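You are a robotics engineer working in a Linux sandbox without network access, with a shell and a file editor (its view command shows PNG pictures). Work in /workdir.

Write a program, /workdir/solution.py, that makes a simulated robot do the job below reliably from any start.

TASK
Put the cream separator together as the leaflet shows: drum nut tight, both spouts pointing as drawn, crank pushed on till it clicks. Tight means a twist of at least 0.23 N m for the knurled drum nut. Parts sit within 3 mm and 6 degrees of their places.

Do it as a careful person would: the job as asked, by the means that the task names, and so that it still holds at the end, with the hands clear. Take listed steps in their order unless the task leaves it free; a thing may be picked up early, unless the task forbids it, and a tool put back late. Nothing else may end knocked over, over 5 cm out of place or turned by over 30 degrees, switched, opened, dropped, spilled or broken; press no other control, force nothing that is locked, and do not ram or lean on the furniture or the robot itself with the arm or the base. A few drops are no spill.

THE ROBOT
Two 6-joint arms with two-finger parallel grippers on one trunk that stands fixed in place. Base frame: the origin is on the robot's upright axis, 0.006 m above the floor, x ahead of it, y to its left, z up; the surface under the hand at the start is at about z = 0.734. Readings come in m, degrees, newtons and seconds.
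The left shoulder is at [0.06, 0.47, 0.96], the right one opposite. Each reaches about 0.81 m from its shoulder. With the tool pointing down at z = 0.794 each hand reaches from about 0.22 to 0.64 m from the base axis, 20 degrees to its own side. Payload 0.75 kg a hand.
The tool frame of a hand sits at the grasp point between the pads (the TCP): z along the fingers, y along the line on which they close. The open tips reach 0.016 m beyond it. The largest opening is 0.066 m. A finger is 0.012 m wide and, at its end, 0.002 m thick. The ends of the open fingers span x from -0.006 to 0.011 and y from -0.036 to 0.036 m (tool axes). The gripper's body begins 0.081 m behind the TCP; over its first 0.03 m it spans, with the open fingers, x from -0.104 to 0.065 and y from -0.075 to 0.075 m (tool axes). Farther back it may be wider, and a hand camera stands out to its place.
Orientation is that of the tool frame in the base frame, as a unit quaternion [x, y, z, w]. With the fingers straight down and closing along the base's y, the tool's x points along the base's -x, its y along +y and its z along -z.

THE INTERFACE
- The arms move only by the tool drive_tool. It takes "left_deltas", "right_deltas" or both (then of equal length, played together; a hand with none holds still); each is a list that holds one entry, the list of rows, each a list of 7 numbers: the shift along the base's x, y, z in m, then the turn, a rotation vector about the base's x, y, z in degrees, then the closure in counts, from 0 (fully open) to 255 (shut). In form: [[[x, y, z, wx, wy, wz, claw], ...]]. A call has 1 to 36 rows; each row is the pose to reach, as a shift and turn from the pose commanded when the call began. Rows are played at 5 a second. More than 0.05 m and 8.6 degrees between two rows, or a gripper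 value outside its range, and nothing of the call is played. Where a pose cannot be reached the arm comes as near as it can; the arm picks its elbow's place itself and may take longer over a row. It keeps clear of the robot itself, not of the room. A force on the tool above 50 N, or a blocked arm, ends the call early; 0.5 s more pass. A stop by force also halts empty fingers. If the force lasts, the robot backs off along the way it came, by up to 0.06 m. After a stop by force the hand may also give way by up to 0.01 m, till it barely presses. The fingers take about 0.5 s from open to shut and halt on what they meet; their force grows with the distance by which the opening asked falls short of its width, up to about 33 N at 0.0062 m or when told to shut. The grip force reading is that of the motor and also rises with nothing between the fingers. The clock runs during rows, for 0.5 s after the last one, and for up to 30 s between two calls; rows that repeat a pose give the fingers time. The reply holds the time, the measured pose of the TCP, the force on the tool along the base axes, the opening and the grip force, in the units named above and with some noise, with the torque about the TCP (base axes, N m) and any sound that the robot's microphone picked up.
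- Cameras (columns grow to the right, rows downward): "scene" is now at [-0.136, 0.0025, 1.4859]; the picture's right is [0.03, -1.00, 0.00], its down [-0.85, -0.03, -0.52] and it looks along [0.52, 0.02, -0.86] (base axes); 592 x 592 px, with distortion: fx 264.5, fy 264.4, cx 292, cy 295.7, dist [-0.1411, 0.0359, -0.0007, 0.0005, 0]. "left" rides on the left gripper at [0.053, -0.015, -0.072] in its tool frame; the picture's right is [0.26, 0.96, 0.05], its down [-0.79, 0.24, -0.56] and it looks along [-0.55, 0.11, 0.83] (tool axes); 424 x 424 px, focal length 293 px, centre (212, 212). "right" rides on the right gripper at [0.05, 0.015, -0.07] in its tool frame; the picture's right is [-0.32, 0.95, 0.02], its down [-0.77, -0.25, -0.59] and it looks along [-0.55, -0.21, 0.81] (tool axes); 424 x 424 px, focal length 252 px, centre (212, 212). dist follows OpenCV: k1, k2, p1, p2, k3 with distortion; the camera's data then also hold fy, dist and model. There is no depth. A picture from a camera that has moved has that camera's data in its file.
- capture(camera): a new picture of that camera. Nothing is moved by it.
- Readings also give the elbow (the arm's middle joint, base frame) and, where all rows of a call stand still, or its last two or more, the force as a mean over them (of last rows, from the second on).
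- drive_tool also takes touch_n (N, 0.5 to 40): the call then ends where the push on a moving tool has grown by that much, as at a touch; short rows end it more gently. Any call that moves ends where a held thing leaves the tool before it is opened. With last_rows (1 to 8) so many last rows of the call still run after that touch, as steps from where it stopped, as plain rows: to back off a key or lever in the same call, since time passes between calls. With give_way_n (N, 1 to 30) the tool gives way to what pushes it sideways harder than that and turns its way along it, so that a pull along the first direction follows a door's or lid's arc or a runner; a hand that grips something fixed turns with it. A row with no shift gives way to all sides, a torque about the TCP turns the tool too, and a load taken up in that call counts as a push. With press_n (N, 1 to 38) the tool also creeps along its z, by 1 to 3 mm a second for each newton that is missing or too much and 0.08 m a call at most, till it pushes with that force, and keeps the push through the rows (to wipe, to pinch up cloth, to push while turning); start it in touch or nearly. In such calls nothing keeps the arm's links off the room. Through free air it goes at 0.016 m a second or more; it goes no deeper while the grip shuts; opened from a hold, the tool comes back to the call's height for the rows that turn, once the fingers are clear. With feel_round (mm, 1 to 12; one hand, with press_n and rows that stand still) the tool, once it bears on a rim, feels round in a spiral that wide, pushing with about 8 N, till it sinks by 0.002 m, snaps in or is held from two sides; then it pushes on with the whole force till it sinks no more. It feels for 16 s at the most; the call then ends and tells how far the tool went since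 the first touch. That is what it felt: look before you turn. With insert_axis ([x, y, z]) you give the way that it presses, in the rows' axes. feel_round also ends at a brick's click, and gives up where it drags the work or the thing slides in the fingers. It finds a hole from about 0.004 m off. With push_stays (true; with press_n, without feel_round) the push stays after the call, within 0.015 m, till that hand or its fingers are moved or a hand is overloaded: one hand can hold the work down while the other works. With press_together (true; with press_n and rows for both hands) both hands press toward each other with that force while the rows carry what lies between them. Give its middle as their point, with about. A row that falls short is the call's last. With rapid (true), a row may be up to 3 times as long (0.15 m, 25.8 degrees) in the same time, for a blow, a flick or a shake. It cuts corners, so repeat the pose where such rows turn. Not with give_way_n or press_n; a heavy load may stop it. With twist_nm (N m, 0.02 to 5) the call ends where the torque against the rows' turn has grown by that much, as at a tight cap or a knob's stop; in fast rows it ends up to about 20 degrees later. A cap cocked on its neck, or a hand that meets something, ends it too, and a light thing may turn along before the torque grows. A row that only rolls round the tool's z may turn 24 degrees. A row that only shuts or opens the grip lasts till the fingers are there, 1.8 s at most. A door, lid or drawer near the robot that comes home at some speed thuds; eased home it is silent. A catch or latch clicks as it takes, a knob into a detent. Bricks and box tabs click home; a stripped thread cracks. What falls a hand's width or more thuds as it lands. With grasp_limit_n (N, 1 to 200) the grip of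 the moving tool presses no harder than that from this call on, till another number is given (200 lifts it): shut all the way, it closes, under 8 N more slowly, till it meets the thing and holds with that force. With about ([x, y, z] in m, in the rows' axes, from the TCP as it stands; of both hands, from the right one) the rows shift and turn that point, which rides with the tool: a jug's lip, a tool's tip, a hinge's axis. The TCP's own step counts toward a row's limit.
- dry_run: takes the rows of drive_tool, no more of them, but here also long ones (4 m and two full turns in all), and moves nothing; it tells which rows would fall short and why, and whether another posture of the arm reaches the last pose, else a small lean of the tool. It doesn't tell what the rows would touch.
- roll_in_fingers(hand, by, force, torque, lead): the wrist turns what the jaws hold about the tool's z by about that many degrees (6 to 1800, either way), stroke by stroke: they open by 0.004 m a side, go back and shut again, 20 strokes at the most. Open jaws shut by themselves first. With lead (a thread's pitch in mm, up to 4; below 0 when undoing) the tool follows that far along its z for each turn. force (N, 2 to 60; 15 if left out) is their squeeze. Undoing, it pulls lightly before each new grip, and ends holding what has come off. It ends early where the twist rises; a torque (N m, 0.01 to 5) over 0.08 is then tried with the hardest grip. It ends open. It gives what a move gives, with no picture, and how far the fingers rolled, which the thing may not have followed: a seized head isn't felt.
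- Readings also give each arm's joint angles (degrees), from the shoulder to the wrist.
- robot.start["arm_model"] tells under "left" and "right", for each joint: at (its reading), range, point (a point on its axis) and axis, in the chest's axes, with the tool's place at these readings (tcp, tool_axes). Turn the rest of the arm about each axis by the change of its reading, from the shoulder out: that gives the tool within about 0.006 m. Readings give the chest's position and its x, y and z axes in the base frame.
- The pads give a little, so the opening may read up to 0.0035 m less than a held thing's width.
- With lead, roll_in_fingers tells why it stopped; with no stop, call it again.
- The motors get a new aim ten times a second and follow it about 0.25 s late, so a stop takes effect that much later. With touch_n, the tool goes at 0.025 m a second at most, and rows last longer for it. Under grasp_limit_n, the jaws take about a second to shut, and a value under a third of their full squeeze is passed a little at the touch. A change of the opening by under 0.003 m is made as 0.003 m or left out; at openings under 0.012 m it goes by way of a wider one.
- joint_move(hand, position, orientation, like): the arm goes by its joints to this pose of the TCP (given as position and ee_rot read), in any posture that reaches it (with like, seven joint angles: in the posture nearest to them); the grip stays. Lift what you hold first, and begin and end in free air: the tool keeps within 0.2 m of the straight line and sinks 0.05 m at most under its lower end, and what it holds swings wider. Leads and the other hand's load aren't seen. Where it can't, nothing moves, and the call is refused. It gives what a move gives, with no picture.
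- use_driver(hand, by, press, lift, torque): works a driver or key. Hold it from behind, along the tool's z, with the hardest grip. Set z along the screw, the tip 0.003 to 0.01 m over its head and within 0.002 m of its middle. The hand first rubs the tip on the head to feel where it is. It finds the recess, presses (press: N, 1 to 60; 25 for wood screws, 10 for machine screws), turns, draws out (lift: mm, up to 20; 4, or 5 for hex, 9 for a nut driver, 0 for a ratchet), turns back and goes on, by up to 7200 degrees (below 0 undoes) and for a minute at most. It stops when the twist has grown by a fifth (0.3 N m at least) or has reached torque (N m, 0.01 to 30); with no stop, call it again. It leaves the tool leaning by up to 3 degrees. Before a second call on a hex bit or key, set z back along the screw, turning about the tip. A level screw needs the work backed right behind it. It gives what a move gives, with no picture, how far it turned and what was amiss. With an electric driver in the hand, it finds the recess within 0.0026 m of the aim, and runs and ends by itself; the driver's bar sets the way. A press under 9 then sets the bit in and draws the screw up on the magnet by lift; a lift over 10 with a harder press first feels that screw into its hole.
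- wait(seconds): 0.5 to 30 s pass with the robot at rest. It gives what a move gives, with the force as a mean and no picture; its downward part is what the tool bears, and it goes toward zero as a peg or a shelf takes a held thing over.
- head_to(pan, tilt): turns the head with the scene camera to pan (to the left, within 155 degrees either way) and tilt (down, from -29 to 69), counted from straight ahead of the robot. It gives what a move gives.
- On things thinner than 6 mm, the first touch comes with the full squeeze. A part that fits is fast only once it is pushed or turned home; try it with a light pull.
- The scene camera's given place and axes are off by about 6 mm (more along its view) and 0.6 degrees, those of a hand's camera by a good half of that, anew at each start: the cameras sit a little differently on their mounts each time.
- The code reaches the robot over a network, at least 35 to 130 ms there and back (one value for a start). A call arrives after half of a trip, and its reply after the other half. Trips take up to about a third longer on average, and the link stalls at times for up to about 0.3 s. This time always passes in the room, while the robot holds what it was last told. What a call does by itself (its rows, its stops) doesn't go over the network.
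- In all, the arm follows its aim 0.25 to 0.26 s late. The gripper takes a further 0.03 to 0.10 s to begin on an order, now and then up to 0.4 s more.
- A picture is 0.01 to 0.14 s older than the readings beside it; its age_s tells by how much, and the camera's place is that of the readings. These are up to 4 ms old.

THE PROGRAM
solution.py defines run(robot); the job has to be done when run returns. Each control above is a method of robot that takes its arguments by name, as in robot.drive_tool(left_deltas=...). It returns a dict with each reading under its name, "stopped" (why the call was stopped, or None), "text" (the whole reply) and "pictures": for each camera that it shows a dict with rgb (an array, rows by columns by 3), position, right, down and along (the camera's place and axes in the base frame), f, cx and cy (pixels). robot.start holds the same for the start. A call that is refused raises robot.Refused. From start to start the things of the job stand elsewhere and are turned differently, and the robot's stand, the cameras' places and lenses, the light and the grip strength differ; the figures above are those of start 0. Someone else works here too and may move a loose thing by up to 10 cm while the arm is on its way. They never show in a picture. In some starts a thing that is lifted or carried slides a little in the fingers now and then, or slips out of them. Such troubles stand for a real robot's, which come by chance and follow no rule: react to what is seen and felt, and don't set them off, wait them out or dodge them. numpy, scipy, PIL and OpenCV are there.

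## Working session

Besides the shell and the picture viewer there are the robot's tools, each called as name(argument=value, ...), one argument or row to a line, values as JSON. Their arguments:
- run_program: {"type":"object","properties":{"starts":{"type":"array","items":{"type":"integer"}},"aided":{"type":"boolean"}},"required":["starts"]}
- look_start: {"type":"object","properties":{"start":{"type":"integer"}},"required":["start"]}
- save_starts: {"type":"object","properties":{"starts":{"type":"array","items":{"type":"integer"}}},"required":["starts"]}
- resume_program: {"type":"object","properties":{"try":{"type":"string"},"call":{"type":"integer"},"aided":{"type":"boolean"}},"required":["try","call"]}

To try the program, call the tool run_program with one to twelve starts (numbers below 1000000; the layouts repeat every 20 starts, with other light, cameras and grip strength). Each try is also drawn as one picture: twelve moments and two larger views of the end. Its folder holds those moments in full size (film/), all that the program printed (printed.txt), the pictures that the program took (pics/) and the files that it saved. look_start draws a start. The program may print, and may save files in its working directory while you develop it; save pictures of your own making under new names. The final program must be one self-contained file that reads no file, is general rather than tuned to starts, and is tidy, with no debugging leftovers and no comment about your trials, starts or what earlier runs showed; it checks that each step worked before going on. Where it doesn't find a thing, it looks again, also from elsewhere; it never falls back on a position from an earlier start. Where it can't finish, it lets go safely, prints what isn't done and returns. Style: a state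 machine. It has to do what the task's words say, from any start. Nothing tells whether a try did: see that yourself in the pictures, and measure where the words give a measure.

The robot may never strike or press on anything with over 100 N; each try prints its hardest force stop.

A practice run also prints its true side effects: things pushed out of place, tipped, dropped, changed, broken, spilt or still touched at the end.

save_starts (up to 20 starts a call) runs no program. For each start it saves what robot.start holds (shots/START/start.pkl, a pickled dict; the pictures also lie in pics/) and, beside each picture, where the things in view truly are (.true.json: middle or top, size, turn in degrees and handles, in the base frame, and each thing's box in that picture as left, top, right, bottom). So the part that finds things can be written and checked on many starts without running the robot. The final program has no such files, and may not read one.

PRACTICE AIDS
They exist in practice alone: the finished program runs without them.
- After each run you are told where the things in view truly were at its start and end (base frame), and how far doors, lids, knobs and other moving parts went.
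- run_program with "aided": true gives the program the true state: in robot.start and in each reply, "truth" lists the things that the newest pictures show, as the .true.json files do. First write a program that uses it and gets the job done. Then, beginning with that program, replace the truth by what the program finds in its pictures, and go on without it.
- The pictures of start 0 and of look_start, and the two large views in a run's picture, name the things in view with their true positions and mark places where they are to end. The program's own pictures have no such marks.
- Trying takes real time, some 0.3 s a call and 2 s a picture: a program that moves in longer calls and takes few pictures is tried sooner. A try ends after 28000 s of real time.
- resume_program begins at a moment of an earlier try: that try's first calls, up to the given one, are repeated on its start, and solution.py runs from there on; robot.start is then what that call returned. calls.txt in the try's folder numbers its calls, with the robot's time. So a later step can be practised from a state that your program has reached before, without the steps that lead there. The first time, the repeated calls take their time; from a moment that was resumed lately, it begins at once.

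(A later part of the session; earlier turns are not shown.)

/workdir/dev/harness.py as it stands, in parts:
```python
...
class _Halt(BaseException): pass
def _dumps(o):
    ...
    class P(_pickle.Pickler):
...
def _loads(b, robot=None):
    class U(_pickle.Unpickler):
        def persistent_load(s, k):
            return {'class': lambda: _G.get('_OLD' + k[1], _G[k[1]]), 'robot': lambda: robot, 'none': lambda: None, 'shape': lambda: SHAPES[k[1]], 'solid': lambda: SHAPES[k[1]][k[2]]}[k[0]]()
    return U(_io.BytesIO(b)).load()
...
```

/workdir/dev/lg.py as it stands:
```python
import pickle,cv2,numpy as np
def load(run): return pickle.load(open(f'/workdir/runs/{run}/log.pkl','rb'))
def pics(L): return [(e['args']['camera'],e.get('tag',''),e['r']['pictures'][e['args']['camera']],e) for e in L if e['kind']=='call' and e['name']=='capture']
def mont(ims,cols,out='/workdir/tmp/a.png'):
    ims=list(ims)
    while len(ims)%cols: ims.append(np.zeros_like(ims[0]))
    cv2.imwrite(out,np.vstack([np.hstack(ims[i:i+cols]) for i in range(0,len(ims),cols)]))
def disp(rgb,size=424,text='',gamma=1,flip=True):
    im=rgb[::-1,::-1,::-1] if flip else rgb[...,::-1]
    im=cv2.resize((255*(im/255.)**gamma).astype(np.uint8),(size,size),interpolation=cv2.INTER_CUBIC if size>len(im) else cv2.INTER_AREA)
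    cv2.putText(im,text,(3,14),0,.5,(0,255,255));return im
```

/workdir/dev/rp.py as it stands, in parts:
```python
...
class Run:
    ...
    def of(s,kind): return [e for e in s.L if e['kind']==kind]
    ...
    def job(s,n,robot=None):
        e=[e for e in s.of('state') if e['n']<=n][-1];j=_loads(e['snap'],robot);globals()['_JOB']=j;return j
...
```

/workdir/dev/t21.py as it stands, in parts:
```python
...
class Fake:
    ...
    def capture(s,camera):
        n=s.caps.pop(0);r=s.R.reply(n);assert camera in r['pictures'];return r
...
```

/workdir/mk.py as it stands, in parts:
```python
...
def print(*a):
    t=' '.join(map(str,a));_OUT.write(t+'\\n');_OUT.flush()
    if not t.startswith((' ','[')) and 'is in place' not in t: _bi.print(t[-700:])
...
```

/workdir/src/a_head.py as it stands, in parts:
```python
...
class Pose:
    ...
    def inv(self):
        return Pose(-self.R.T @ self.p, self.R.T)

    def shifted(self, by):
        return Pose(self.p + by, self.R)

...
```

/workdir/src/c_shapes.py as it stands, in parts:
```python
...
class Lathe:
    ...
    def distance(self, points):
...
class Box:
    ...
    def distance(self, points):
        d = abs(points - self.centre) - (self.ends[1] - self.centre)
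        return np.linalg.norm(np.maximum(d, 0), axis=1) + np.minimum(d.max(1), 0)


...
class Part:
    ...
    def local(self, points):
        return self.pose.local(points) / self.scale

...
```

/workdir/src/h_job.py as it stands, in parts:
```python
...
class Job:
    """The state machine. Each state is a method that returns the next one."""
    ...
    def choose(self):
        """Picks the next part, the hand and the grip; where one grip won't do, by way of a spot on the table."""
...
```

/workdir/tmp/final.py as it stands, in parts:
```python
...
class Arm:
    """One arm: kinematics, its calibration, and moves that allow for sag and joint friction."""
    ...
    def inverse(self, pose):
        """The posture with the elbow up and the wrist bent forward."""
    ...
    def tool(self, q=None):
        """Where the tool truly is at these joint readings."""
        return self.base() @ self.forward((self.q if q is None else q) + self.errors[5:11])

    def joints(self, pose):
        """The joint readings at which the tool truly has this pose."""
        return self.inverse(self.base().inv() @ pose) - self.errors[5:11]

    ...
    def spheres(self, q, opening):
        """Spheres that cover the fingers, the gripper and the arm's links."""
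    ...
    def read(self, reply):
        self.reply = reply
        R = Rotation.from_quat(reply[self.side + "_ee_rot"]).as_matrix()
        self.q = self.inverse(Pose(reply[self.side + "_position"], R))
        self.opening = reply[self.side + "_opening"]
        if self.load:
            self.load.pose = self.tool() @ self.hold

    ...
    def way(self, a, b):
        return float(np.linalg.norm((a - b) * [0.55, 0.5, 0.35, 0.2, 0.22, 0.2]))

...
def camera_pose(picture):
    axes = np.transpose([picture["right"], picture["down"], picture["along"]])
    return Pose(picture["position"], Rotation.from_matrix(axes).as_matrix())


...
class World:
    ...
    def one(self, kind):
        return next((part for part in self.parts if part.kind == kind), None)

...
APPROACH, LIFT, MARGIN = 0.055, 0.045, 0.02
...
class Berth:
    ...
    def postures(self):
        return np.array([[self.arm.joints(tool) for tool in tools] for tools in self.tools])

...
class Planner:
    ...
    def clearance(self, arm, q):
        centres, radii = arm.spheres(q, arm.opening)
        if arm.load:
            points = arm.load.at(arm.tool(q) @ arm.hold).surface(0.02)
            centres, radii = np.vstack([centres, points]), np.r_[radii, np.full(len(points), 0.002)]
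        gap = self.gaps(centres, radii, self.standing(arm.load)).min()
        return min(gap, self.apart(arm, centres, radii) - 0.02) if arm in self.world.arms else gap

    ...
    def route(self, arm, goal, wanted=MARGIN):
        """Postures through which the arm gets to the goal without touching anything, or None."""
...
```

View /workdir/tmp/a.png

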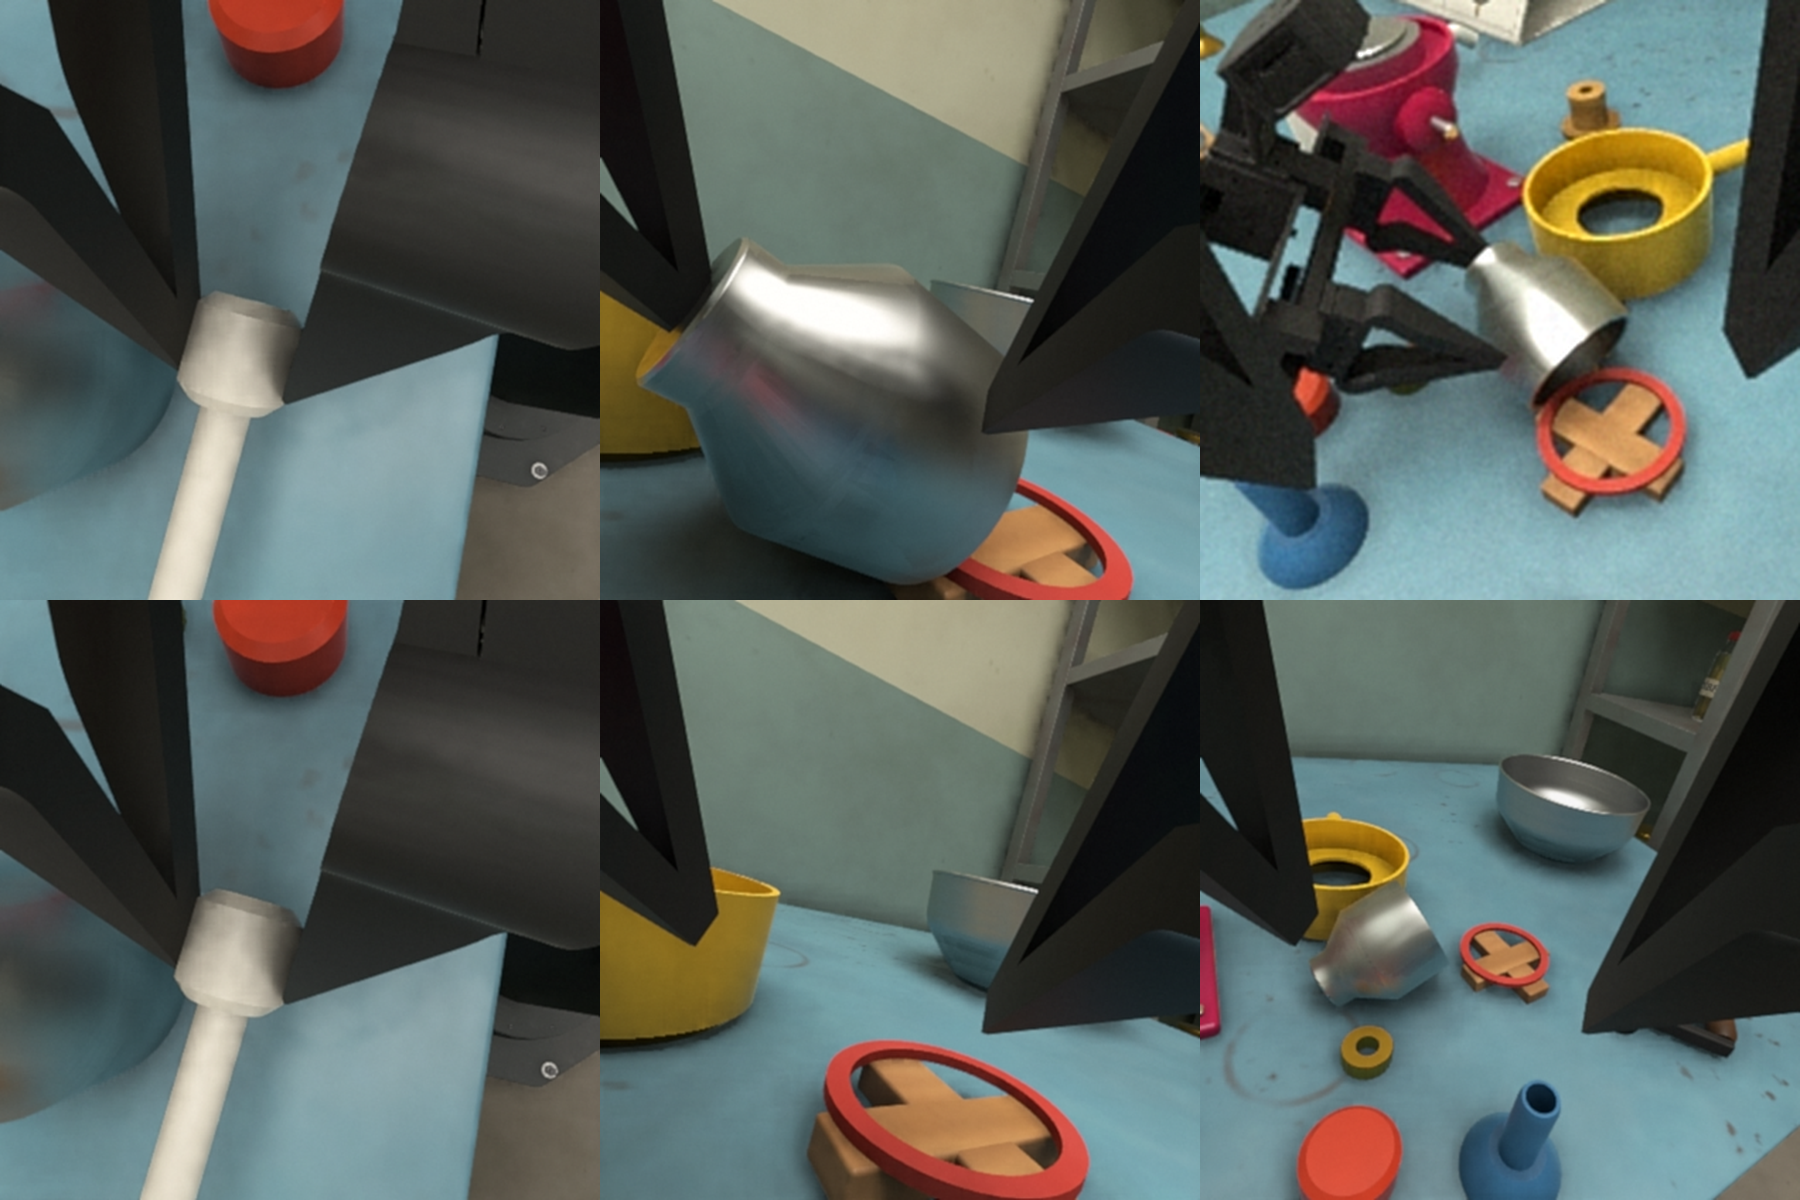

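```bash
cd /workdir && cat src/c_shapes*
```

```text
# ---------------------------------------------------------------- shapes

class Lathe:
    """A solid of revolution. The profile is (radius, height) in mm, counter-clockwise round the material;
    the corners listed in smooth show no edge of their own."""

    def __init__(self, profile, smooth=(), origin=(0, 0, 0), axis=Z):
        self.frame = Pose(np.array(origin) * MM, between(Z, axis))
        self.corner = np.array(profile) * MM
        self.side = np.roll(self.corner, -1, axis=0) - self.corner
        self.normal = unit(self.side[:, ::-1] * [1, -1])
        self.smooth = np.isin(np.arange(len(profile)), smooth)
        middle = (self.corner[:, 1].min() + self.corner[:, 1].max()) / 2
        self.centre = self.frame(Z * middle)
        self.radius = np.linalg.norm(self.corner - [0, middle], axis=1).max()

    def outline(self, eye, step):
        """Points on the edges and contours that face the eye, and their tangents."""
        e = self.frame.local(eye)
        (r, z), n = self.corner.T, self.normal
        away, bearing = np.hypot(e[0], e[1]) + 1e-9, np.arctan2(e[1], e[0])
        level = n[:, 0] * r + n[:, 1] * (z - e[2])
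        i, share = spread(np.where(r > MM, np.clip(2 * np.pi * r / step, 12, 160), 0))
        phase = 2 * np.pi * share
        before, after = (n[k, 0] * away * np.cos(phase) > level[k] for k in (i - 1, i))
        seen = np.where(self.smooth[i], before != after, before | after)
        i, phase = i[seen], phase[seen]
        grazing = level / (n[:, 0] * away + 1e-12)
        j, share = spread(np.where((abs(grazing) < 1) & (r + np.roll(r, -1) > 0),
                                   np.linalg.norm(self.side, axis=1) / step + 0.5, 0))
        flank = self.corner[j] + share[:, None] * self.side[j]
        rz = np.vstack([self.corner[i], flank, flank])
        phase = bearing + np.concatenate([phase, np.arccos(grazing[j]), -np.arccos(grazing[j])])
        cos, sin = np.cos(phase), np.sin(phase)
        slope = np.vstack([np.zeros((len(i), 2)), unit(self.side[j]), unit(self.side[j])])
        round_ = np.arange(len(phase)) < len(i)
        tangent = np.c_[slope[:, 0] * cos - round_ * sin, slope[:, 0] * sin + round_ * cos, slope[:, 1]]
        return self.frame(np.c_[rz[:, 0] * cos, rz[:, 0] * sin, rz[:, 1]]), tangent @ self.frame.R.T

    @lru_cache(None)
    def surface(self, step):
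        side, share = spread(np.linalg.norm(self.side, axis=1) / step + 0.8)
        r, z = (self.corner[side] + share[:, None] * self.side[side]).T
        ring, share = spread(2 * np.pi * r / step + 0.5)
        return self.frame(np.c_[r[ring] * np.cos(2 * np.pi * share), r[ring] * np.sin(2 * np.pi * share), z[ring]])

    def hides(self, points, eye):
        p, e = self.frame.local(points), self.frame.local(eye)
        u, far = unit(e - p), np.linalg.norm(e - p, axis=1)[:, None]
        rise = np.where(abs(self.side[:, 1]) < 1e-5, 1e-5, self.side[:, 1])
        above = p[:, 2:] - self.corner[:, 1]
        r0, r1 = self.corner[:, 0] + self.side[:, 0] / rise * above, self.side[:, 0] / rise * u[:, 2:]
        a = (u[:, :2] ** 2).sum(1)[:, None] - r1 ** 2 + 1e-15
        b = (u[:, :2] * p[:, :2]).sum(1)[:, None] - r0 * r1
        square = b * b - a * ((p[:, :2] ** 2).sum(1)[:, None] - r0 ** 2)
        t = (np.sqrt(np.maximum(square, 0)) * np.array([1, -1])[:, None, None] - b) / a
        share = (above + t * u[:, 2:]) / rise
        return ((square > 0) & (t > 1.2 * MM) & (t < far) & (share >= 0) & (share <= 1)).any((0, 2))

    def distance(self, points):
        p = self.frame.local(points)
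        d = np.c_[np.hypot(p[:, 0], p[:, 1]), p[:, 2]][:, None] - self.corner
        share = np.clip((d * self.side).sum(2) / (self.side ** 2).sum(1), 0, 1)
        gap = np.linalg.norm(d - share[..., None] * self.side, axis=2).min(1)
        level = d[..., 1] / (self.side[:, 1] + 1e-12)
        inside = ((level >= 0) & (level < 1) & (level * self.side[:, 0] > d[..., 0])).sum(1) % 2
        return np.where(inside, -gap, gap)


class Box:
    """A block between two corners, in mm."""

    def __init__(self, low, high):
        self.ends = np.array([low, high]) * MM
        self.centre = self.ends.mean(0)
        self.radius = np.linalg.norm(self.ends[1] - self.centre)

    def outline(self, eye, step):
        faces = np.array([eye < self.ends[0], eye > self.ends[1]])
        points, tangents = [np.zeros((0, 3))], [np.zeros((0, 3))]
        for k, u, v in np.ndindex(3, 2, 2):
            i, j = (k + 1) % 3, (k + 2) % 3
            if faces[u, i] or faces[v, j]:
                length = self.ends[1, k] - self.ends[0, k]
                share = spread([length / step + 0.5])[1]
                line = np.zeros((len(share), 3))
                line[:, k], line[:, i], line[:, j] = self.ends[0, k] + share * length, self.ends[u, i], self.ends[v, j]
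                points.append(line)
                tangents.append(np.tile(np.eye(3)[k], (len(share), 1)))
        return np.vstack(points), np.vstack(tangents)

    def surface(self, step):
        return np.array(list(product(*(np.linspace(a, b, int((b - a) / step) + 2) for a, b in self.ends.T))))

    def hides(self, points, eye):
        t = (self.ends[:, None] - points) / (unit(eye - points) + 1e-12)
        enter, leave = t.min(0).max(1), t.max(0).min(1)
        return (leave > enter + 1e-5) & (leave > 1.2 * MM) & (enter < np.linalg.norm(eye - points, axis=1))

    def distance(self, points):
        d = abs(points - self.centre) - (self.ends[1] - self.centre)
        return np.linalg.norm(np.maximum(d, 0), axis=1) + np.minimum(d.max(1), 0)


def spread(counts):
    """For so many samples on each of several pieces: the piece of each sample and its place (0..1) on it."""
    counts = np.asarray(counts).astype(int)
    piece = np.repeat(np.arange(len(counts)), counts)
    return piece, (np.arange(len(piece)) - (np.cumsum(counts) - counts)[piece] + 0.5) / counts[piece]


def rod(radius, length, origin, axis, smooth=(1,)):
    return Lathe([(0, 0), (radius, 0), (radius, length), (0, length)], smooth, origin, axis)


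def spout(height, floor, hole, outlet):
    wall = [(53, 0), (56, 0), (56, 7), (62, 7), (62, height), (57.3, height), (57.3, floor), (hole, floor + 2.6),
            (hole, floor), (53, floor - 2)]
    return [Lathe(wall, (0, 2, 8, 9)), rod(8.5, 64, (61.5, 0, outlet), (1, 0, -0.1), (1, 2)),
            rod(8.4, 25, (124.7, 0, outlet - 5.5), (1, 0, -1))]


# Nominal sizes in mm. A given machine is a few percent larger or smaller throughout: that scale is measured.
SHAPES = {
    "body": [Lathe([(0, 11), (57.9, 11), (50.6, 31.3), (43.2, 63.8), (61, 109), (61, 125.2), (56.9, 125.2),
                    (56.9, 117.6), (40.3, 117.6), (40.3, 133.4), (31, 133.4), (31, 137.2), (29.9, 138.4),
                    (7, 138.4), (7, 225.3), (6, 226.3), (0, 226.3)], (2, 3, 4, 11, 14)),
             Box((-64, -74, 0), (64, 74, 10)),
             Lathe([(0, 50), (21.2, 50), (21.2, 63.7), (11.9, 70), (5.2, 70), (5.2, 88), (0, 88)], (1, 2, 3),
                   (0, 0, 94.3), -Y)]
            + [rod(5.1, 4, (x, y, 11), Z) for x in (-52.2, 52.2) for y in (-62.1, 62.1)],
    "ring": [Lathe([(31.7, 0), (39, 0), (39, 4), (31.7, 4)])],
    "carrier": [Lathe([(7.3, 0), (29, 0), (16, 18.5), (10.6, 18.5), (10.6, 63), (9.5, 67), (7.3, 67)], (4,))],
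    "disc": [Lathe([(15, 16), (28, 0), (29, 0), (29, 2.9), (16.1, 18.7), (11.1, 18.7), (11.1, 16)], (0, 1, 3, 6))],
    "top disc": [Lathe([(15, 16), (28, 0), (29, 0), (29, 3), (16, 18.8), (14.8, 18.8), (14.8, 29.8), (11.2, 29.8),
                        (11.2, 16)], (0, 1, 3, 8))],
    "cover": [Lathe([(32, 0), (38, 0), (38, 40), (18.6, 68.4), (18.6, 78), (7.2, 78), (7.2, 72), (16, 66), (32, 40)],
                    (0, 2, 3, 6, 7, 8))],
    "nut": [Lathe([(7.2, 0), (15.3, 0), (15.3, 12.9), (7.2, 12.9)])],
    "milk spout": spout(70, 49.1, 40.8, 54.9),
    "cream spout": spout(56, 24.9, 30, 31.3),
    "chamber": [Lathe([(4.9, 0), (56, 0), (56, 7), (62, 7), (62, 42), (58.2, 42), (58.2, 9.1), (53.9, 9.1), (53.9, 3.5),
                       (29.6, 3.5), (29.6, 10.5), (26.9, 10.5), (26.9, 3), (4.9, 3)], (0, 2))],
    "float": [Lathe([(0, 0), (24, 0), (24, 20.5), (20, 25), (0, 25)])],
    "tank": [Lathe([(7.3, 0), (56, 0), (56, 7), (62.1, 7), (87.9, 36), (92, 41), (94.6, 46), (96.3, 52), (99.9, 89.9),
                    (101.1, 91), (101.1, 92.4), (100.1, 93.4), (98.7, 93.4), (97.7, 92.4), (93, 47), (58.1, 9.1),
                    (12, 9.1), (12, 34.7), (7.3, 34.7)], (0, *range(2, 15)))],
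    "plug": [Lathe([(0, 0), (5.5, 0), (5.5, 88.2), (12.1, 88.2), (12.1, 105.2), (9, 108.3), (0, 108.3)])],
    "crank": [Lathe([(0, 20), (6, 20), (6, 0), (11.8, 0), (11.8, 22.9), (0, 22.9)], (1,), axis=-Y),
              Box((10, -21.6, -6.3), (84.7, -14.6, 6.3)),
              Lathe([(0, 22), (8.8, 22), (11.8, 30.4), (11.8, 75.1), (7.9, 82.1), (0, 82.1)], (2, 3),
                    (78.5, 0, 0), -Y)],
    "peg": [rod(8.9, 34.5, (0, 0, 11.2), Z)],
    "board": [Box((-81.7, -170, 0), (81.7, 170, 11.2))],
    "cross": [Box((-44, -11, 0), (44, 11, 11)), Box((-11, -44, 0), (11, 44, 10.9))],
    "stand": [Lathe([(0, 0), (26.1, 0), (26.1, 5.9), (16, 5.9), (16, 36), (6.6, 36), (6.6, 6), (0, 6)])],
    "leaflet": [Box((0, -199, 3), (2, 199, 292))],
    "table": [Box((-275, -650, -30), (455, 650, 0))],
    "walls": [Box((-900, 675, -750), (520, 875, 1500)), Box((480, -1200, -750), (680, 875, 1500)),
              Box((50, -1200, -750), (520, -675, 1500))],
    "robot": [Box((-400, -700, 0), (175, 700, 833)), rod(60, 800, (-120, 0, 833), Z)]
             + [rod(75, 150, (60, y, 833), Z) for y in (-470, 470)],
}
REACH = {kind: max(np.linalg.norm(solid.centre) + solid.radius for solid in solids)
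         for kind, solids in SHAPES.items()}
RESTS_AT = {"ring": 11, "disc": 24.3, "plug": 6, "crank": 11.8}  # mm over the table, as laid out
# How the parts may lie when they are off their holders.
LIES = {"ring": [Pose()], "disc": [Pose(Z * 11.2 * MM), Pose()], "plug": [Pose(), Pose(Z * 5.5 * MM, turn(Y, 85.7))]}
SPOUTS = ("milk spout", "cream spout")
UNROUND = (*SPOUTS, "crank")
FOOTPRINT = {kind: solids[0].corner[:, 0].max() / MM for kind, solids in SHAPES.items()
             if isinstance(solids[0], Lathe) and kind not in ("peg", "plug")}
# The parts that are not grey: logarithms of red over green and of blue over green.
HUES = {"ring": (0.7, -0.27), "carrier": (-0.4, 0.25), "top disc": (0.05, -0.65), "nut": (0.05, -0.55),
        "cream spout": (0.2, -0.9), "float": (0.75, -0.25), "stand": (0.2, -0.4)}


class Part:
    """A thing in the room. Its place is "table", "hand", "lost", or on the machine: "put" till it is checked,
    "thread" for the loose nut, "askew", and "machine" once it sits right."""

    def __init__(self, kind, pose, scale):
        self.kind, self.pose, self.scale = kind, pose, scale
        self.solids = SHAPES[kind]
        self.place = "table"

    def at(self, pose):
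        return Part(self.kind, pose, self.scale)

    def point(self, mm):
        return self.pose(np.asarray(mm) * MM * self.scale)

    @property
    def middle(self):
        return self.pose(self.solids[0].centre * self.scale)

    def local(self, points):
        return self.pose.local(points) / self.scale

    def outline(self, eye, step):
        points, tangents = zip(*(solid.outline(self.local(eye), step) for solid in self.solids))
        return self.pose(np.vstack(points) * self.scale), np.vstack(tangents) @ self.pose.R.T

    def surface(self, step=0.012):
        return self.pose(np.vstack([solid.surface(step) for solid in self.solids]) * self.scale)

    def hides(self, points, eye):
        p, e = self.local(points), self.local(eye)
        rays = unit(p - e)
        hidden = np.zeros(len(p), bool)
        for solid in self.solids:
            d = solid.centre - e
            near = ~hidden & (d @ d - (rays @ d) ** 2 < solid.radius ** 2)
            if near.any():
                hidden[near] = solid.hides(p[near], e)
        return hidden

    def distance(self, points, beyond=0.08):
        """From each point to the surface; far ones are only told as being beyond."""
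        p = self.local(points)
        gap = np.full(len(p), beyond)
        for solid in self.solids:
            near = np.linalg.norm(p - solid.centre, axis=1) < solid.radius + beyond
            if near.any():
                gap[near] = np.minimum(gap[near], solid.distance(p[near]) * self.scale)
        return gap


def pipe(spout):
    """A spout's pipe alone."""
    part = spout.at(spout.pose)
    part.solids = part.solids[1:]
    return part
```

```bash
cd /workdir/dev && cat > t54.py <<'E'
from rp import *
R=Run('050:311')
rng=np.random.default_rng(0)
for t in range(40):
    j=R.job(86);w=j.world;a=j.arms[0];c=w.one('cover');P=j.planner
    a.q=a.joints(a.tool().shifted(rng.normal(size=3)*.003))
    goal=a.joints((j.part.pose@j.plan.hold).shifted(j.plan.side*APPROACH+rng.normal(size=3)*.002))
    r=P.route(a,goal);best=(1,)
    for A,B in zip([a.q,*r],r):
        for q in np.linspace(A,B,60):
            C,rad=a.spheres(q,a.opening);d=c.distance(C)-rad;k=d.argmin()
            if d[k]<best[0]: best=(d[k],c.pose.local(C[k])*1e3)
    print(len(r),'%.1f'%(best[0]*1e3),best[1],[np.round(a.tool(q).p*1e3).astype(int).tolist() for q in [a.q,*r]])
E
python t54.py
```

```text
2 26.3 [-35.3 -40.   64.5] [[305, 84, 817], [305, 84, 857], [438, -78, 810]]
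2 20.1 [-31.7 -36.7  60.5] [[308, 87, 813], [308, 87, 853], [435, -78, 809]]
2 27.5 [-42.6 -40.2  58.9] [[298, 84, 812], [298, 84, 852], [436, -78, 809]]
2 22.2 [-31.4 -38.5  62.6] [[306, 87, 815], [440, -79, 930], [440, -79, 810]]
2 22.2 [-32.9 -39.3  60.4] [[307, 85, 813], [307, 85, 853], [436, -78, 810]]
2 27.0 [-38.7 -40.2  62.1] [[301, 84, 815], [301, 84, 855], [439, -77, 810]]
2 27.6 [-34.5 -42.   65.3] [[303, 84, 818], [441, -80, 932], [441, -80, 812]]
2 21.9 [-31.6 -37.2  63.4] [[309, 87, 816], [309, 87, 856], [437, -74, 813]]
2 20.4 [-30.2 -35.6  63.7] [[310, 88, 817], [310, 88, 857], [435, -77, 810]]
2 26.9 [-33.3 -42.5  64.6] [[301, 85, 817], [439, -80, 928], [439, -80, 808]]
2 31.0 [-37.  -43.1  67.8] [[303, 81, 821], [303, 81, 861], [437, -77, 809]]
2 21.2 [-30.9 -35.6  64.5] [[309, 88, 817], [309, 88, 857], [433, -77, 811]]
2 27.8 [-32.6 -41.4  68.1] [[308, 82, 821], [308, 82, 861], [435, -79, 811]]
2 21.4 [-29.4 -37.7  63.9] [[305, 90, 816], [436, -78, 927], [436, -78, 807]]
2 26.8 [-33.3 -41.9  65.1] [[301, 86, 817], [440, -79, 933], [440, -79, 813]]
2 21.8 [-30.4 -39.   62.3] [[304, 89, 814], [436, -77, 931], [436, -77, 811]]
2 23.7 [-35.2 -41.3  58.6] [[305, 82, 811], [305, 82, 851], [435, -76, 811]]
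2 28.9 [-36.1 -42.8  65.2] [[304, 81, 818], [304, 81, 858], [435, -79, 810]]
2 26.7 [-36.1 -42.5  61.7] [[298, 85, 814], [438, -77, 930], [438, -77, 810]]
2 27.9 [-33.6 -41.9  66.9] [[307, 82, 820], [307, 82, 860], [439, -76, 812]]
2 22.4 [-33.3 -37.   62.8] [[307, 87, 816], [307, 87, 856], [435, -78, 808]]
2 25.8 [-33.8 -42.9  61.8] [[300, 85, 814], [436, -79, 930], [436, -79, 810]]
2 22.1 [-34.6 -35.6  62.6] [[306, 88, 815], [306, 88, 855], [440, -74, 811]]
2 26.8 [-33.4 -42.2  64.8] [[297, 88, 817], [438, -76, 930], [438, -76, 810]]
2 22.1 [-34.7 -40.7  56.9] [[305, 83, 810], [305, 83, 850], [437, -79, 811]]
2 24.0 [-36.5 -39.3  60.1] [[304, 85, 813], [304, 85, 853], [437, -77, 806]]
2 22.8 [-34.8 -39.9  59.1] [[305, 84, 812], [305, 84, 852], [433, -76, 809]]
2 29.2 [-31.1 -44.2  68.7] [[303, 84, 821], [438, -77, 926], [438, -77, 806]]
2 19.7 [-16.3 -42.7  63.9] [[309, 87, 819], [438, -75, 850], [438, -75, 810]]
2 21.9 [-33.8 -40.   58.2] [[306, 84, 811], [306, 84, 851], [440, -81, 809]]
2 28.5 [-36.3 -42.7  64.5] [[304, 81, 817], [304, 81, 857], [437, -78, 810]]
2 23.7 [-31.  -39.6  64.4] [[303, 88, 817], [437, -81, 927], [437, -81, 807]]
2 23.0 [-32.4 -39.7  61.8] [[308, 84, 815], [441, -80, 928], [441, -80, 808]]
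2 23.6 [-34.  -39.9  61.1] [[303, 86, 814], [436, -80, 931], [436, -80, 811]]
2 25.0 [-33.2 -41.   63.1] [[307, 83, 816], [307, 83, 856], [435, -78, 812]]
3 19.5 [-35.2 -32.6  60.3] [[305, 91, 813], [305, 91, 828], [439, -78, 850], [439, -78, 810]]
2 24.7 [-35.7 -41.3  60. ] [[304, 83, 813], [304, 83, 853], [444, -77, 805]]
2 24.2 [-37.6 -37.5  61.1] [[303, 86, 814], [303, 86, 854], [440, -75, 809]]
2 26.6 [-37.1 -42.6  60.5] [[303, 81, 813], [303, 81, 853], [435, -75, 812]]
2 26.4 [-39.4 -43.1  57.3] [[301, 81, 810], [301, 81, 850], [436, -83, 807]]
```

```bash
cd /workdir && cat > solution.py <<'E'
def run(robot):
    print({k:v for k,v in robot.start.items() if k.startswith('left')}, robot.start.get('text','')[:300])
    robot.capture(camera='scene'); robot.capture(camera='left')
E
```

```text
(no output)
```

resume_program(
  try="049_start311",
  call=86,
)

```text
start 311: the program ran to its end; ended at 209 s after 2 calls; force stops 0; side effects: none; picture: runs/051_start311/film.png
truly, at the start (base frame, m): rubber sealing ring middle [0.458, -0.129, 0.76], turned 72.0 degrees; disc carrier middle [0.316, -0.08, 0.779], turned -137.0 degrees; cone disc middle [0.289, 0.544, 0.779], turned 151.0 degrees; cone disc middle [0.293, 0.457, 0.779], turned 18.0 degrees; cone disc middle [0.296, 0.37, 0.779], turned -35.0 degrees; cone disc middle [0.299, 0.283, 0.779], turned -19.0 degrees; cone disc middle [0.377, 0.547, 0.779], turned -163.0 degrees; cone disc middle [0.38, 0.46, 0.779], turned 70.0 degrees; cone disc middle [0.383, 0.373, 0.779], turned 12.0 degrees; cone disc middle [0.386, 0.286, 0.779], turned 20.0 degrees; brass top disc middle [0.488, 0.667, 0.76], turned 132.0 degrees; drum cover middle [0.376, 0.142, 0.784], turned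 94.0 degrees; white milk spout middle [0.571, 0.281, 0.78], turned 95.0 degrees; yellow cream spout middle [0.608, -0.038, 0.774], turned 75.0 degrees; float chamber middle [0.577, 0.466, 0.767], turned -27.0 degrees; red float middle [0.343, -0.001, 0.758], turned 120.0 degrees
truly, at the end (base frame, m): rubber sealing ring middle [0.458, -0.129, 0.76], turned 72.0 degrees; disc carrier middle [0.316, -0.08, 0.779], turned -137.0 degrees; cone disc middle [0.289, 0.544, 0.779], turned 151.0 degrees; cone disc middle [0.293, 0.457, 0.779], turned 18.0 degrees; cone disc middle [0.296, 0.37, 0.779], turned -35.0 degrees; cone disc middle [0.299, 0.283, 0.779], turned -19.0 degrees; cone disc middle [0.386, 0.286, 0.779], turned 20.0 degrees; brass top disc middle [0.488, 0.667, 0.76], turned 132.0 degrees; drum cover middle [0.376, 0.142, 0.784], turned 94.0 degrees; white milk spout middle [0.571, 0.281, 0.78], turned 95.0 degrees; yellow cream spout middle [0.608, -0.038, 0.774], turned 75.0 degrees; float chamber middle [0.577, 0.466, 0.767], turned -27.0 degrees; red float middle [0.343, -0.001, 0.758], turned 120.0 degrees; milk tank middle [0.665, -0.34, 0.791], turned -148.0 degrees; white tap plug middle [0.309, 0.163, 0.755], turned -179.0 degrees; knurled drum nut middle [0.402, 0.002, 0.752], turned -73.0 degrees
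{'left_position': [0.309, 0.0839, 0.8118], 'left_ee_rot': [0.689, 0.667, 0.196, -0.202], 'left_force': [2.6, -4.2, -0.1], 'left_mean force': [1.3, -2.45, -0.16], 'left_ft_torque': [0.06, 0.1, 0.04], 'left_opening': 0.066, 'left_grasp_force': 0.0, 'left_joint angles': [63.2, 53.1, 0.0, 59.0, -14.2, 97.6, -26.7], 'left_elbow': [0.1839, 0.2241, 1.0928], "left joints allow a turn about the tool's z of": [140.0, -200.0]} time_s: 208.8
left_position: [0.309, 0.0839, 0.8118]
left_ee_rot: [0.689, 0.667, 0.196, -0.202]
left_force: [2.6, -4.2, -0.1]
left_mean force: [1.3, -2.45, -0.16]
left_ft_torque: [0.06, 0.1, 0.04]
left_opening: 0.066
left_grasp_force: 0.0
left_joint angles: [63.2, 53.1, 0.0, 59.0, -14.2, 97.6, -26.7
```

```bash
cd /workdir/dev && cat ../runs/049_start311/pics/007_left.json | head -c 600; echo; cat > t55.py <<'E'
from rp import *
R=Run('050:311')
fs=sorted(glob.glob('/workdir/runs/049_start311/pics/*.png'))[3:]
class Fake:
    Refused=KeyError
    def __init__(s): s.start=R.of('start')[0]['r'];s.k=0;s.r=dict(s.start)
    def capture(s,camera):
        f=fs[s.k];s.k+=1;assert camera in f,(f,camera)
        d=json.load(open(f[:-3]+'json'));d['rgb']=cv2.imread(f)[...,::-1].copy()
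        for k,v in s.start['pictures'][camera].items(): d.setdefault(k,v)
        return {'pictures':{camera:d}}
    def __getattr__(s,name): return lambda **k:s.r
fk=Fake();j=Job(fk);_JOB=j
def sweep(a,postures,pace=0):
    a.q=postures[-1]
    if a.side in fs[fk.k]:
        q=a.inverse(camera_pose(json.load(open(fs[fk.k][:-3]+'json')))@a.mount.inv())
        print('  way',a.way(q,a.q)) if a.way(q,a.q)>.02 else 0
        if a.way(q,a.q)<.05: a.q=q
Arm.sweep=sweep;Arm.reset=lambda a,q:setattr(a,'q',q)
st=j.survey
while st.__name__!='grasp': print(st.__name__);st=st()
print([(p.kind,np.round(p.pose.p*1e3).tolist()) for p in j.world.parts if p.kind!='peg'],j.world.scale)
print(j.plan.goal.pose.p*1e3,[a.errors*1e3 for a in j.arms],[a.errors*1e3 for a in R.job(86).arms])
_SPY[0]=fk;open('/workdir/tmp/j311.pkl','wb').write(_dumps(j))
E
python t55.py
```

```text
{"position": [0.2149, 0.5374, 1.1397], "right": [-0.6093, 0.7863, -0.1029], "down": [0.6741, 0.5819, 0.455], "along": [0.4176, 0.2079, -0.8845], "f": 300.8, "cx": 212.0, "cy": 212.0, "age_s": 0.033}
survey
   find tank 70 20 [0.665, -0.343]
   find milk spout 85 33 0 [0.53, 0.276]
   find cream spout 88 5 0 [0.568, -0.028]
   find chamber 65 49 23 [0.58, 0.466]
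   find ring 80 35 31 [0.456, -0.132]
   find float 91 8 8 [0.341, -0.003]
   find carrier 77 5 3 [0.313, -0.082]
   find disc 74 72 66 62 60 52 49 47 39 4 [0.385, 0.284]
   find top disc 55 40 38 [0.489, 0.665]
   find cover 85 14 12 [0.375, 0.141]
   find nut 83 28 28 [0.4, -0.001]
   find plug 17 17 14 [0.382, 0.466]
   find crank 66 22 21 [0.365, -0.208]
   find stand 68 51 45 [0.663, 0.103]Traceback (most recent call last):
  File "/workdir/dev/t55.py", line 22, in <module>
    while st.__name__!='grasp': print(st.__name__);st=st()
                                                      ~~^^
  File "/workdir/src/h_job.py", line 246, in survey
    world.find(world.missing(kinds), views, *world.area(), least, ["plug"] * (least < 0.5))
    ~~~~~~~~~~^^^^^^^^^^^^^^^^^^^^^^^^^^^^^^^^^^^^^^^^^^^^^^^^^^^^^^^^^^^^^^^^^^^^^^^^^^^^^
  File "/workdir/src/e_world.py", line 172, in find
    tried = [(self.settle(part, views, kind in fallen), part)
              ~~~~~~~~~~~^^^^^^^^^^^^^^^^^^^^^^^^^^^^^
  File "/workdir/src/e_world.py", line 273, in settle
    leaning = self.track(part, views, doubt(5, 8), guesses, allowed=leans) - 0.1
              ~~~~~~~~~~^^^^^^^^^^^^^^^^^^^^^^^^^^^^^^^^^^^^^^^^^^^^^^^^^^
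  File "/workdir/src/e_world.py", line 334, in track
    note(kind="track", part=part, views=views, merits=[merit] + [result[0] for result in results[1:]], guess=guesses[0])
    ~~~~^^^^^^^^^^^^^^^^^^^^^^^^^^^^^^^^^^^^^^^^^^^^^^^^^^^^^^^^^^^^^^^^^^^^^^^^^^^^^^^^^^^^^^^^^^^^^^^^^^^^^^^^^^^^^^^^
  File "/workdir/dev/harness.py", line 30, in note
    p = k.pop('part'); g = k.pop('guess'); w = _JOB.world
                                               ^^^^
NameError: name '_JOB' is not defined
```

```bash
cd /workdir/dev && sed -i "s/;_JOB=j/;sys.modules['rp']._JOB=j/; s/_SPY\[0\]=fk;/import rp;rp._SPY[0]=fk;_dumps=rp._dumps;/" t55.py && python t55.py 2>&1 | tail -22 | cut -c1-900
```

```text
   find carrier 77 5 3 [0.313, -0.082]
   find disc 74 72 66 62 60 52 49 47 39 4 [0.385, 0.284]
   find top disc 55 40 38 [0.489, 0.665]
   find cover 85 14 12 [0.375, 0.141]
   find nut 83 28 28 [0.4, -0.001]
   find plug 17 17 14 [0.382, 0.466]
   find crank 66 22 21 [0.365, -0.208]
   find stand 68 51 45 [0.663, 0.103]
   find disc 52 49 47 38 4 [0.295, 0.368]
   find top disc 55 40 38 [0.488, 0.664]
   find plug 62 55 19 [0.662, 0.102]
read_leaflet
   [0] drawing {'merit': np.float32(0.7838677), 'radius': 44, 'stubs': [[0.96, 0.78], [269.98, 0.37], [180.07, 0.23]]}
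   [0] drawing {'merit': np.float32(0.8118315), 'radius': 44, 'stubs': [[0.77, 0.82], [270.26, 0.39], [179.65, 0.23]]}
   [0] bearings {'a': array([ 88.9, 179.5]), 'b': array([ 89.1, 179. ])}
choose
set_aside
   plan 2.19 left lean 55 q [-23. -22.  43. -58.  36.  78.] [-62. -27.  60.  15.  85.  25.]
approach
   track plug [0] merit 73 73 73 moved [-0.6  1.2  0.4] [-0.  0. -0.] on body 
[('body', [505.0, 130.0, 745.0]), ('float', [340.0, -2.0, 745.0]), ('cream spout', [564.0, -30.0, 745.0]), ('milk spout', [528.0, 275.0, 745.0]), ('ring', [455.0, -131.0, 756.0]), ('tank', [661.0, -344.0, 745.0]), ('chamber', [578.0, 463.0, 745.0]), ('cover', [374.0, 140.0, 745.0]), ('nut', [399.0, -1.0, 745.0]), ('carrier', [313.0, -82.0, 745.0]), ('disc', [385.0, 284.0, 769.0]), ('disc', [298.0, 281.0, 769.0]), ('stand', [662.0, 102.0, 745.0]), ('crank', [365.0, -209.0, 757.0]), ('disc', [290.0, 542.0, 769.0]), ('disc', [382.0, 371.0, 769.0]), ('disc', [377.0, 545.0, 769.0]), ('plug', [662.0, 103.0, 752.0]), ('top disc', [489.0, 665.0, 745.0]), ('disc', [295.0, 368.0, 769.0]), ('disc', [293.0, 455.0, 769.0]), ('disc', [380.0, 458.0, 769.0]), ('board', [338.0, 413.0, 745.0]), ('cross', [451.0, -131.0, 745.0])] 0.9826213750568231
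[307.1 213.7 750.9] [array([ -0.1,   0.6,   0. ,   0.1,   1.6,   0.9,  -3.9,   5.5, -19.7,  -8.8, -29.3,  -2.6,   0.1,   4.3,   0.9,  -1. ,  -0.9]), array([  0. ,  -0.6,  -0. ,  -3.2,   3.3,  -1.7,  -6.7,   5. , -11.7,  20.9,  13.5,  -2.5,  -0.3,  -5.5,   4.2,   0.2,   1.3])] [array([ -0.1,   0.6,  -0. ,  -0. ,   1.4,   0.9,  -3.8,   5.4, -19.8,  -8.8, -29.1,  -2.7,   0.2,   4.3,   1. ,  -0.9,  -0.8]), array([  0. ,  -0.6,   0. ,  -3.6,   3.2,  -2.1,  -7.2,   5.2, -11.4,  21.2,  13.3,  -2.6,  -0.4,  -5.4,   4.1,   0.4,   1.4])]
```

```bash
cd /workdir/dev && cat > t56.py <<'E'
from rp import *
import rp
j=rp._loads(open('/workdir/tmp/j311.pkl','rb').read());rp._JOB=j
w=j.world;a=j.arms[0];P=j.planner;c=w.one('cover')
j.part.pose=j.plan.goal.pose;j.dues.pop(j.part)
a.read({'left_position': [0.309, 0.0839, 0.8118], 'left_ee_rot': [0.689, 0.667, 0.196, -0.202],'left_opening':.066})
print(j.choose())
goal=a.joints((j.part.pose@j.plan.hold).shifted(j.plan.side*APPROACH));q0=a.q
rng=np.random.default_rng(0)
for t in range(6):
    a.q=q0+rng.normal(size=6)*.0005*(t>0)
    r=P.route(a,goal);best=(1,)
    for A,B in zip([a.q,*r],r):
        for q in np.linspace(A,B,60):
            C,rad=a.spheres(q,a.opening);d=c.distance(C)-rad;k=d.argmin()
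            if d[k]<best[0]: best=(d[k],c.pose.local(C[k])*1e3)
    print(len(r),'%.1f'%(best[0]*1e3),best[1],[np.round(a.tool(q).p*1e3).astype(int).tolist() for q in [a.q,*r]],P.clearance(a,a.q))
E
python t56.py
```

```text
   plan 2.42 left lean 49 q [-59. -15.  41.  49.  25. -60.] [-25. -50.  84. -65.  30.  91.]
<bound method Job.approach of <rp.Job object at 0x7f793220b8c0>>
2 22.2 [-34.7 -40.5  57.3] [[306, 83, 810], [306, 83, 850], [438, -77, 809]] 0.022188747111056353
2 21.9 [-34.5 -40.5  57. ] [[306, 83, 810], [306, 83, 850], [438, -77, 809]] 0.02193035804273875
2 22.8 [-35.1 -41.1  57.4] [[305, 82, 811], [305, 82, 851], [438, -77, 809]] 0.022816663804695353
2 21.9 [-34.5 -40.4  57. ] [[306, 83, 810], [306, 83, 850], [438, -77, 809]] 0.021896456953140173
2 22.1 [-34.5 -40.6  57.2] [[306, 83, 810], [306, 83, 850], [438, -77, 809]] 0.02212369318493831
2 22.4 [-34.8 -40.7  57.3] [[306, 83, 811], [306, 83, 851], [438, -77, 809]] 0.02239936364187368
```

```bash
cd /workdir && cat > tmp/x.py <<'E'
def _patch(job):
    a=job.arms[0];d=a.aim-a.q;a.read(job.robot.start);a.aim=a.q+d
    _bi.print(np.degrees(d),np.degrees(a.lag).T,a.sliding)
E
./mk.py -r 050_start311 86 approach -u 'state!="approach" and _SPY[0].n>86' -x tmp/x.py; python - <<'E'
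import pickle
L=pickle.load(open('/workdir/runs/050_start311/log.pkl','rb'));print([(e['n'],e['state']) for e in L if e['kind']=='state' and 80<e['n']<90])
E
```

```text
choose 0 205.8
[(81, 'release'), (86, 'choose'), (86, 'approach'), (88, 'grasp')]
```

```bash
cd /workdir && ./mk.py -r 050_start311 86 -u 'state in ("grasp","search")' -x tmp/x.py
```

```text
choose 0 205.8
```

resume_program(
  try="049_start311",
  call=86,
)

```text
start 311: the program ran to its end; ended at 217 s after 2 calls; force stops 0; side effects: none; picture: runs/052_start311/film.png
truly, at the start (base frame, m): rubber sealing ring middle [0.458, -0.129, 0.76], turned 72.0 degrees; disc carrier middle [0.316, -0.08, 0.779], turned -137.0 degrees; cone disc middle [0.289, 0.544, 0.779], turned 151.0 degrees; cone disc middle [0.293, 0.457, 0.779], turned 18.0 degrees; cone disc middle [0.296, 0.37, 0.779], turned -35.0 degrees; cone disc middle [0.299, 0.283, 0.779], turned -19.0 degrees; cone disc middle [0.377, 0.547, 0.779], turned -163.0 degrees; cone disc middle [0.38, 0.46, 0.779], turned 70.0 degrees; cone disc middle [0.383, 0.373, 0.779], turned 12.0 degrees; cone disc middle [0.386, 0.286, 0.779], turned 20.0 degrees; brass top disc middle [0.488, 0.667, 0.76], turned 132.0 degrees; drum cover middle [0.376, 0.142, 0.784], turned 94.0 degrees; white milk spout middle [0.571, 0.281, 0.78], turned 95.0 degrees; yellow cream spout middle [0.608, -0.038, 0.774], turned 75.0 degrees; float chamber middle [0.577, 0.466, 0.767], turned -27.0 degrees; red float middle [0.343, -0.001, 0.758], turned 120.0 degrees
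truly, at the end (base frame, m): rubber sealing ring middle [0.458, -0.129, 0.76], turned 72.0 degrees; disc carrier middle [0.316, -0.08, 0.779], turned -137.0 degrees; cone disc middle [0.289, 0.544, 0.779], turned 151.0 degrees; cone disc middle [0.293, 0.457, 0.779], turned 18.0 degrees; cone disc middle [0.296, 0.37, 0.779], turned -35.0 degrees; cone disc middle [0.299, 0.283, 0.779], turned -19.0 degrees; cone disc middle [0.38, 0.46, 0.779], turned 70.0 degrees; cone disc middle [0.386, 0.286, 0.779], turned 20.0 degrees; brass top disc middle [0.488, 0.667, 0.76], turned 132.0 degrees; drum cover middle [0.376, 0.142, 0.784], turned 94.0 degrees; white milk spout middle [0.571, 0.281, 0.78], turned 95.0 degrees; yellow cream spout middle [0.608, -0.038, 0.774], turned 75.0 degrees; float chamber middle [0.577, 0.466, 0.767], turned -27.0 degrees; red float middle [0.343, -0.001, 0.758], turned 120.0 degrees; milk tank middle [0.665, -0.34, 0.791], turned -148.0 degrees; white tap plug middle [0.309, 0.163, 0.755], turned -179.0 degrees
[-0.  -1.4 -0.6  0.1  0.1  0.1] [[-0.1 -0.   0.2  0.2 -0.1  0.1]
 [-0.1 -0.  -0.2 -0.1  0.   0. ]] [-1.  0. -1. -1.  1.  1.]
wall 9 cpu 3 calls 88
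```

```bash
cd /workdir && cat runs/052_start311/calls.txt | tail -4; cat > solution.py <<'E'
def run(robot):
    print(robot.start.get('text','')[:900])
    robot.capture(camera='left')
E
```

```text
85 207.0 s drive_tool
86 208.8 s drive_tool
87 216.8 s drive_tool
88 216.8 s capture
```

resume_program(
  try="049_start311",
  call=87,
)

```text
start 311: the program ran to its end; ended at 217 s after 1 calls; force stops 0; side effects: sep cover is still touched; picture: runs/053_start311/film.png
truly, at the start (base frame, m): rubber sealing ring middle [0.458, -0.129, 0.76], turned 72.0 degrees; disc carrier middle [0.316, -0.08, 0.779], turned -137.0 degrees; cone disc middle [0.289, 0.544, 0.779], turned 151.0 degrees; cone disc middle [0.293, 0.457, 0.779], turned 18.0 degrees; cone disc middle [0.296, 0.37, 0.779], turned -35.0 degrees; cone disc middle [0.299, 0.283, 0.779], turned -19.0 degrees; cone disc middle [0.377, 0.547, 0.779], turned -163.0 degrees; cone disc middle [0.38, 0.46, 0.779], turned 70.0 degrees; cone disc middle [0.383, 0.373, 0.779], turned 12.0 degrees; cone disc middle [0.386, 0.286, 0.779], turned 20.0 degrees; brass top disc middle [0.488, 0.667, 0.76], turned 132.0 degrees; drum cover middle [0.376, 0.142, 0.784], turned 94.0 degrees; white milk spout middle [0.571, 0.281, 0.78], turned 95.0 degrees; yellow cream spout middle [0.608, -0.038, 0.774], turned 75.0 degrees; float chamber middle [0.577, 0.466, 0.767], turned -27.0 degrees; red float middle [0.343, -0.001, 0.758], turned 120.0 degrees
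truly, at the end (base frame, m): rubber sealing ring middle [0.461, -0.149, 0.76], turned 78.0 degrees; disc carrier middle [0.316, -0.08, 0.779], turned -137.0 degrees; cone disc middle [0.289, 0.544, 0.779], turned 151.0 degrees; cone disc middle [0.293, 0.457, 0.779], turned 18.0 degrees; cone disc middle [0.296, 0.37, 0.779], turned -35.0 degrees; cone disc middle [0.299, 0.283, 0.779], turned -19.0 degrees; cone disc middle [0.377, 0.547, 0.779], turned -163.0 degrees; cone disc middle [0.38, 0.46, 0.779], turned 70.0 degrees; cone disc middle [0.386, 0.286, 0.779], turned 20.0 degrees; brass top disc middle [0.488, 0.667, 0.76], turned 132.0 degrees; drum cover middle [0.47, -0.083, 0.794], turned 123.0 degrees; white milk spout middle [0.571, 0.281, 0.78], turned 95.0 degrees; yellow cream spout middle [0.617, -0.04, 0.774], turned 82.0 degrees; float chamber middle [0.577, 0.466, 0.767], turned -27.0 degrees; red float middle [0.343, -0.001, 0.758], turned 120.0 degrees; milk tank middle [0.665, -0.34, 0.791], turned -148.0 degrees
time_s: 216.8
left_position: [0.4445, -0.0769, 0.8161]
left_ee_rot: [0.293, 0.857, -0.111, 0.409]
left_force: [2.6, -3.9, 6.4]
left_ft_torque: [0.17, -0.1, 0.33]
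left_opening: 0.066
left_grasp_force: 0.1
left_joint angles: [60.8, 51.5, 0.0, 69.8, -60.8, 23.3, 73.0]
left_elbow: [0.193, 0.2331, 1.1001]
right_position: [0.2581, -0.4698, 1.1499]
right_ee_rot: [-0.002, 1.0, 0.001, 0.005]
right_force: [8.2, 0.7, 6.5]
right_ft_torque: [-0.08, -0.32, -0.01]
right_opening: 0.066
right_grasp_force: 0.0
right_joint angles: [-0.1, -27.9, 0.0, 99.1, 0.1, 108.3, -0.3]
right_elbow: [-0.0279, -0.4701, 1.2531]
left joints allow a turn about the tool's z of: [250.0, -100.0]
chest position: [-0.0003, 0.0001, 0.9599]
chest axes: [[1.0, 0.0, 0.0001], [0.0, 1.0, -0.0001], [-0.0001, 0.0001, 1.0]]
head pan, tilt: [0.0, 48.0]
```

```bash
cd /workdir/dev && cat > t57.py <<'E'
from rp import *
for name in ('050:311','052:311'):
  R=Run(name);rows=np.array(R.calls[87]['args']['left_deltas'][0]);print(name,len(rows));print(np.c_[rows[:,:3]*1e3,rows[:,3:]][:14])
E
python t57.py
```

```text
050:311 23
[[  0.5  -1.8  30.5  -1.1  -0.3   0.1   0. ]
 [ -0.1  -0.4  50.6  -1.1  -0.4   0.2   0. ]
 [  1.3   1.   36.4  -0.3  -0.9   1.    0. ]
 [  6.9   1.2  24.9  -0.2  -2.8   2.4   0. ]
 [ 16.1  -2.5  20.2  -1.9  -6.6   4.4   0. ]
 [ 28.   -7.7  14.7  -4.3 -11.3   7.    0. ]
 [ 42.  -14.5   9.   -7.4 -16.7  10.    0. ]
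 [ 57.4 -22.8   3.6 -11.4 -22.4  13.2   0. ]
 [ 73.3 -32.8  -1.  -16.3 -28.   16.6   0. ]
 [ 81.  -38.5  -2.8 -19.1 -30.5  18.3   0. ]
 [ 88.8 -44.3  -4.6 -21.9 -33.1  20.    0. ]
 [103.  -57.1  -7.2 -28.2 -37.4  23.4   0. ]
 [115.2 -70.9  -8.9 -34.9 -40.7  26.6   0. ]
 [124.8 -85.3  -9.9 -41.7 -42.7  29.6   0. ]]
052:311 26
[[  0.7  -1.9  30.9  -1.1  -0.4   0.1   0. ]
 [ -0.1  -0.6  50.9  -1.1  -0.4   0.2   0. ]
 [  1.6   0.2  42.8  -0.9  -1.2   1.    0. ]
 [  7.    1.   26.7  -0.4  -3.1   2.4   0. ]
 [ 16.1  -1.8  19.8  -1.8  -7.1   4.4   0. ]
 [ 28.1  -6.7  14.1  -4.1 -12.1   6.9   0. ]
 [ 42.3 -13.    8.2  -7.3 -17.9   9.8   0. ]
 [ 57.9 -20.9   2.8 -11.3 -24.   13.    0. ]
 [ 66.  -25.7   0.5 -13.8 -27.   14.7   0. ]
 [ 74.2 -30.5  -1.8 -16.2 -30.   16.4   0. ]
 [ 82.1 -36.1  -3.4 -19.1 -32.8  18.    0. ]
 [ 90.  -41.7  -5.1 -22.  -35.5  19.7   0. ]
 [ 97.3 -48.1  -6.2 -25.2 -37.9  21.4   0. ]
 [104.5 -54.4  -7.3 -28.4 -40.2  23.1   0. ]]
```

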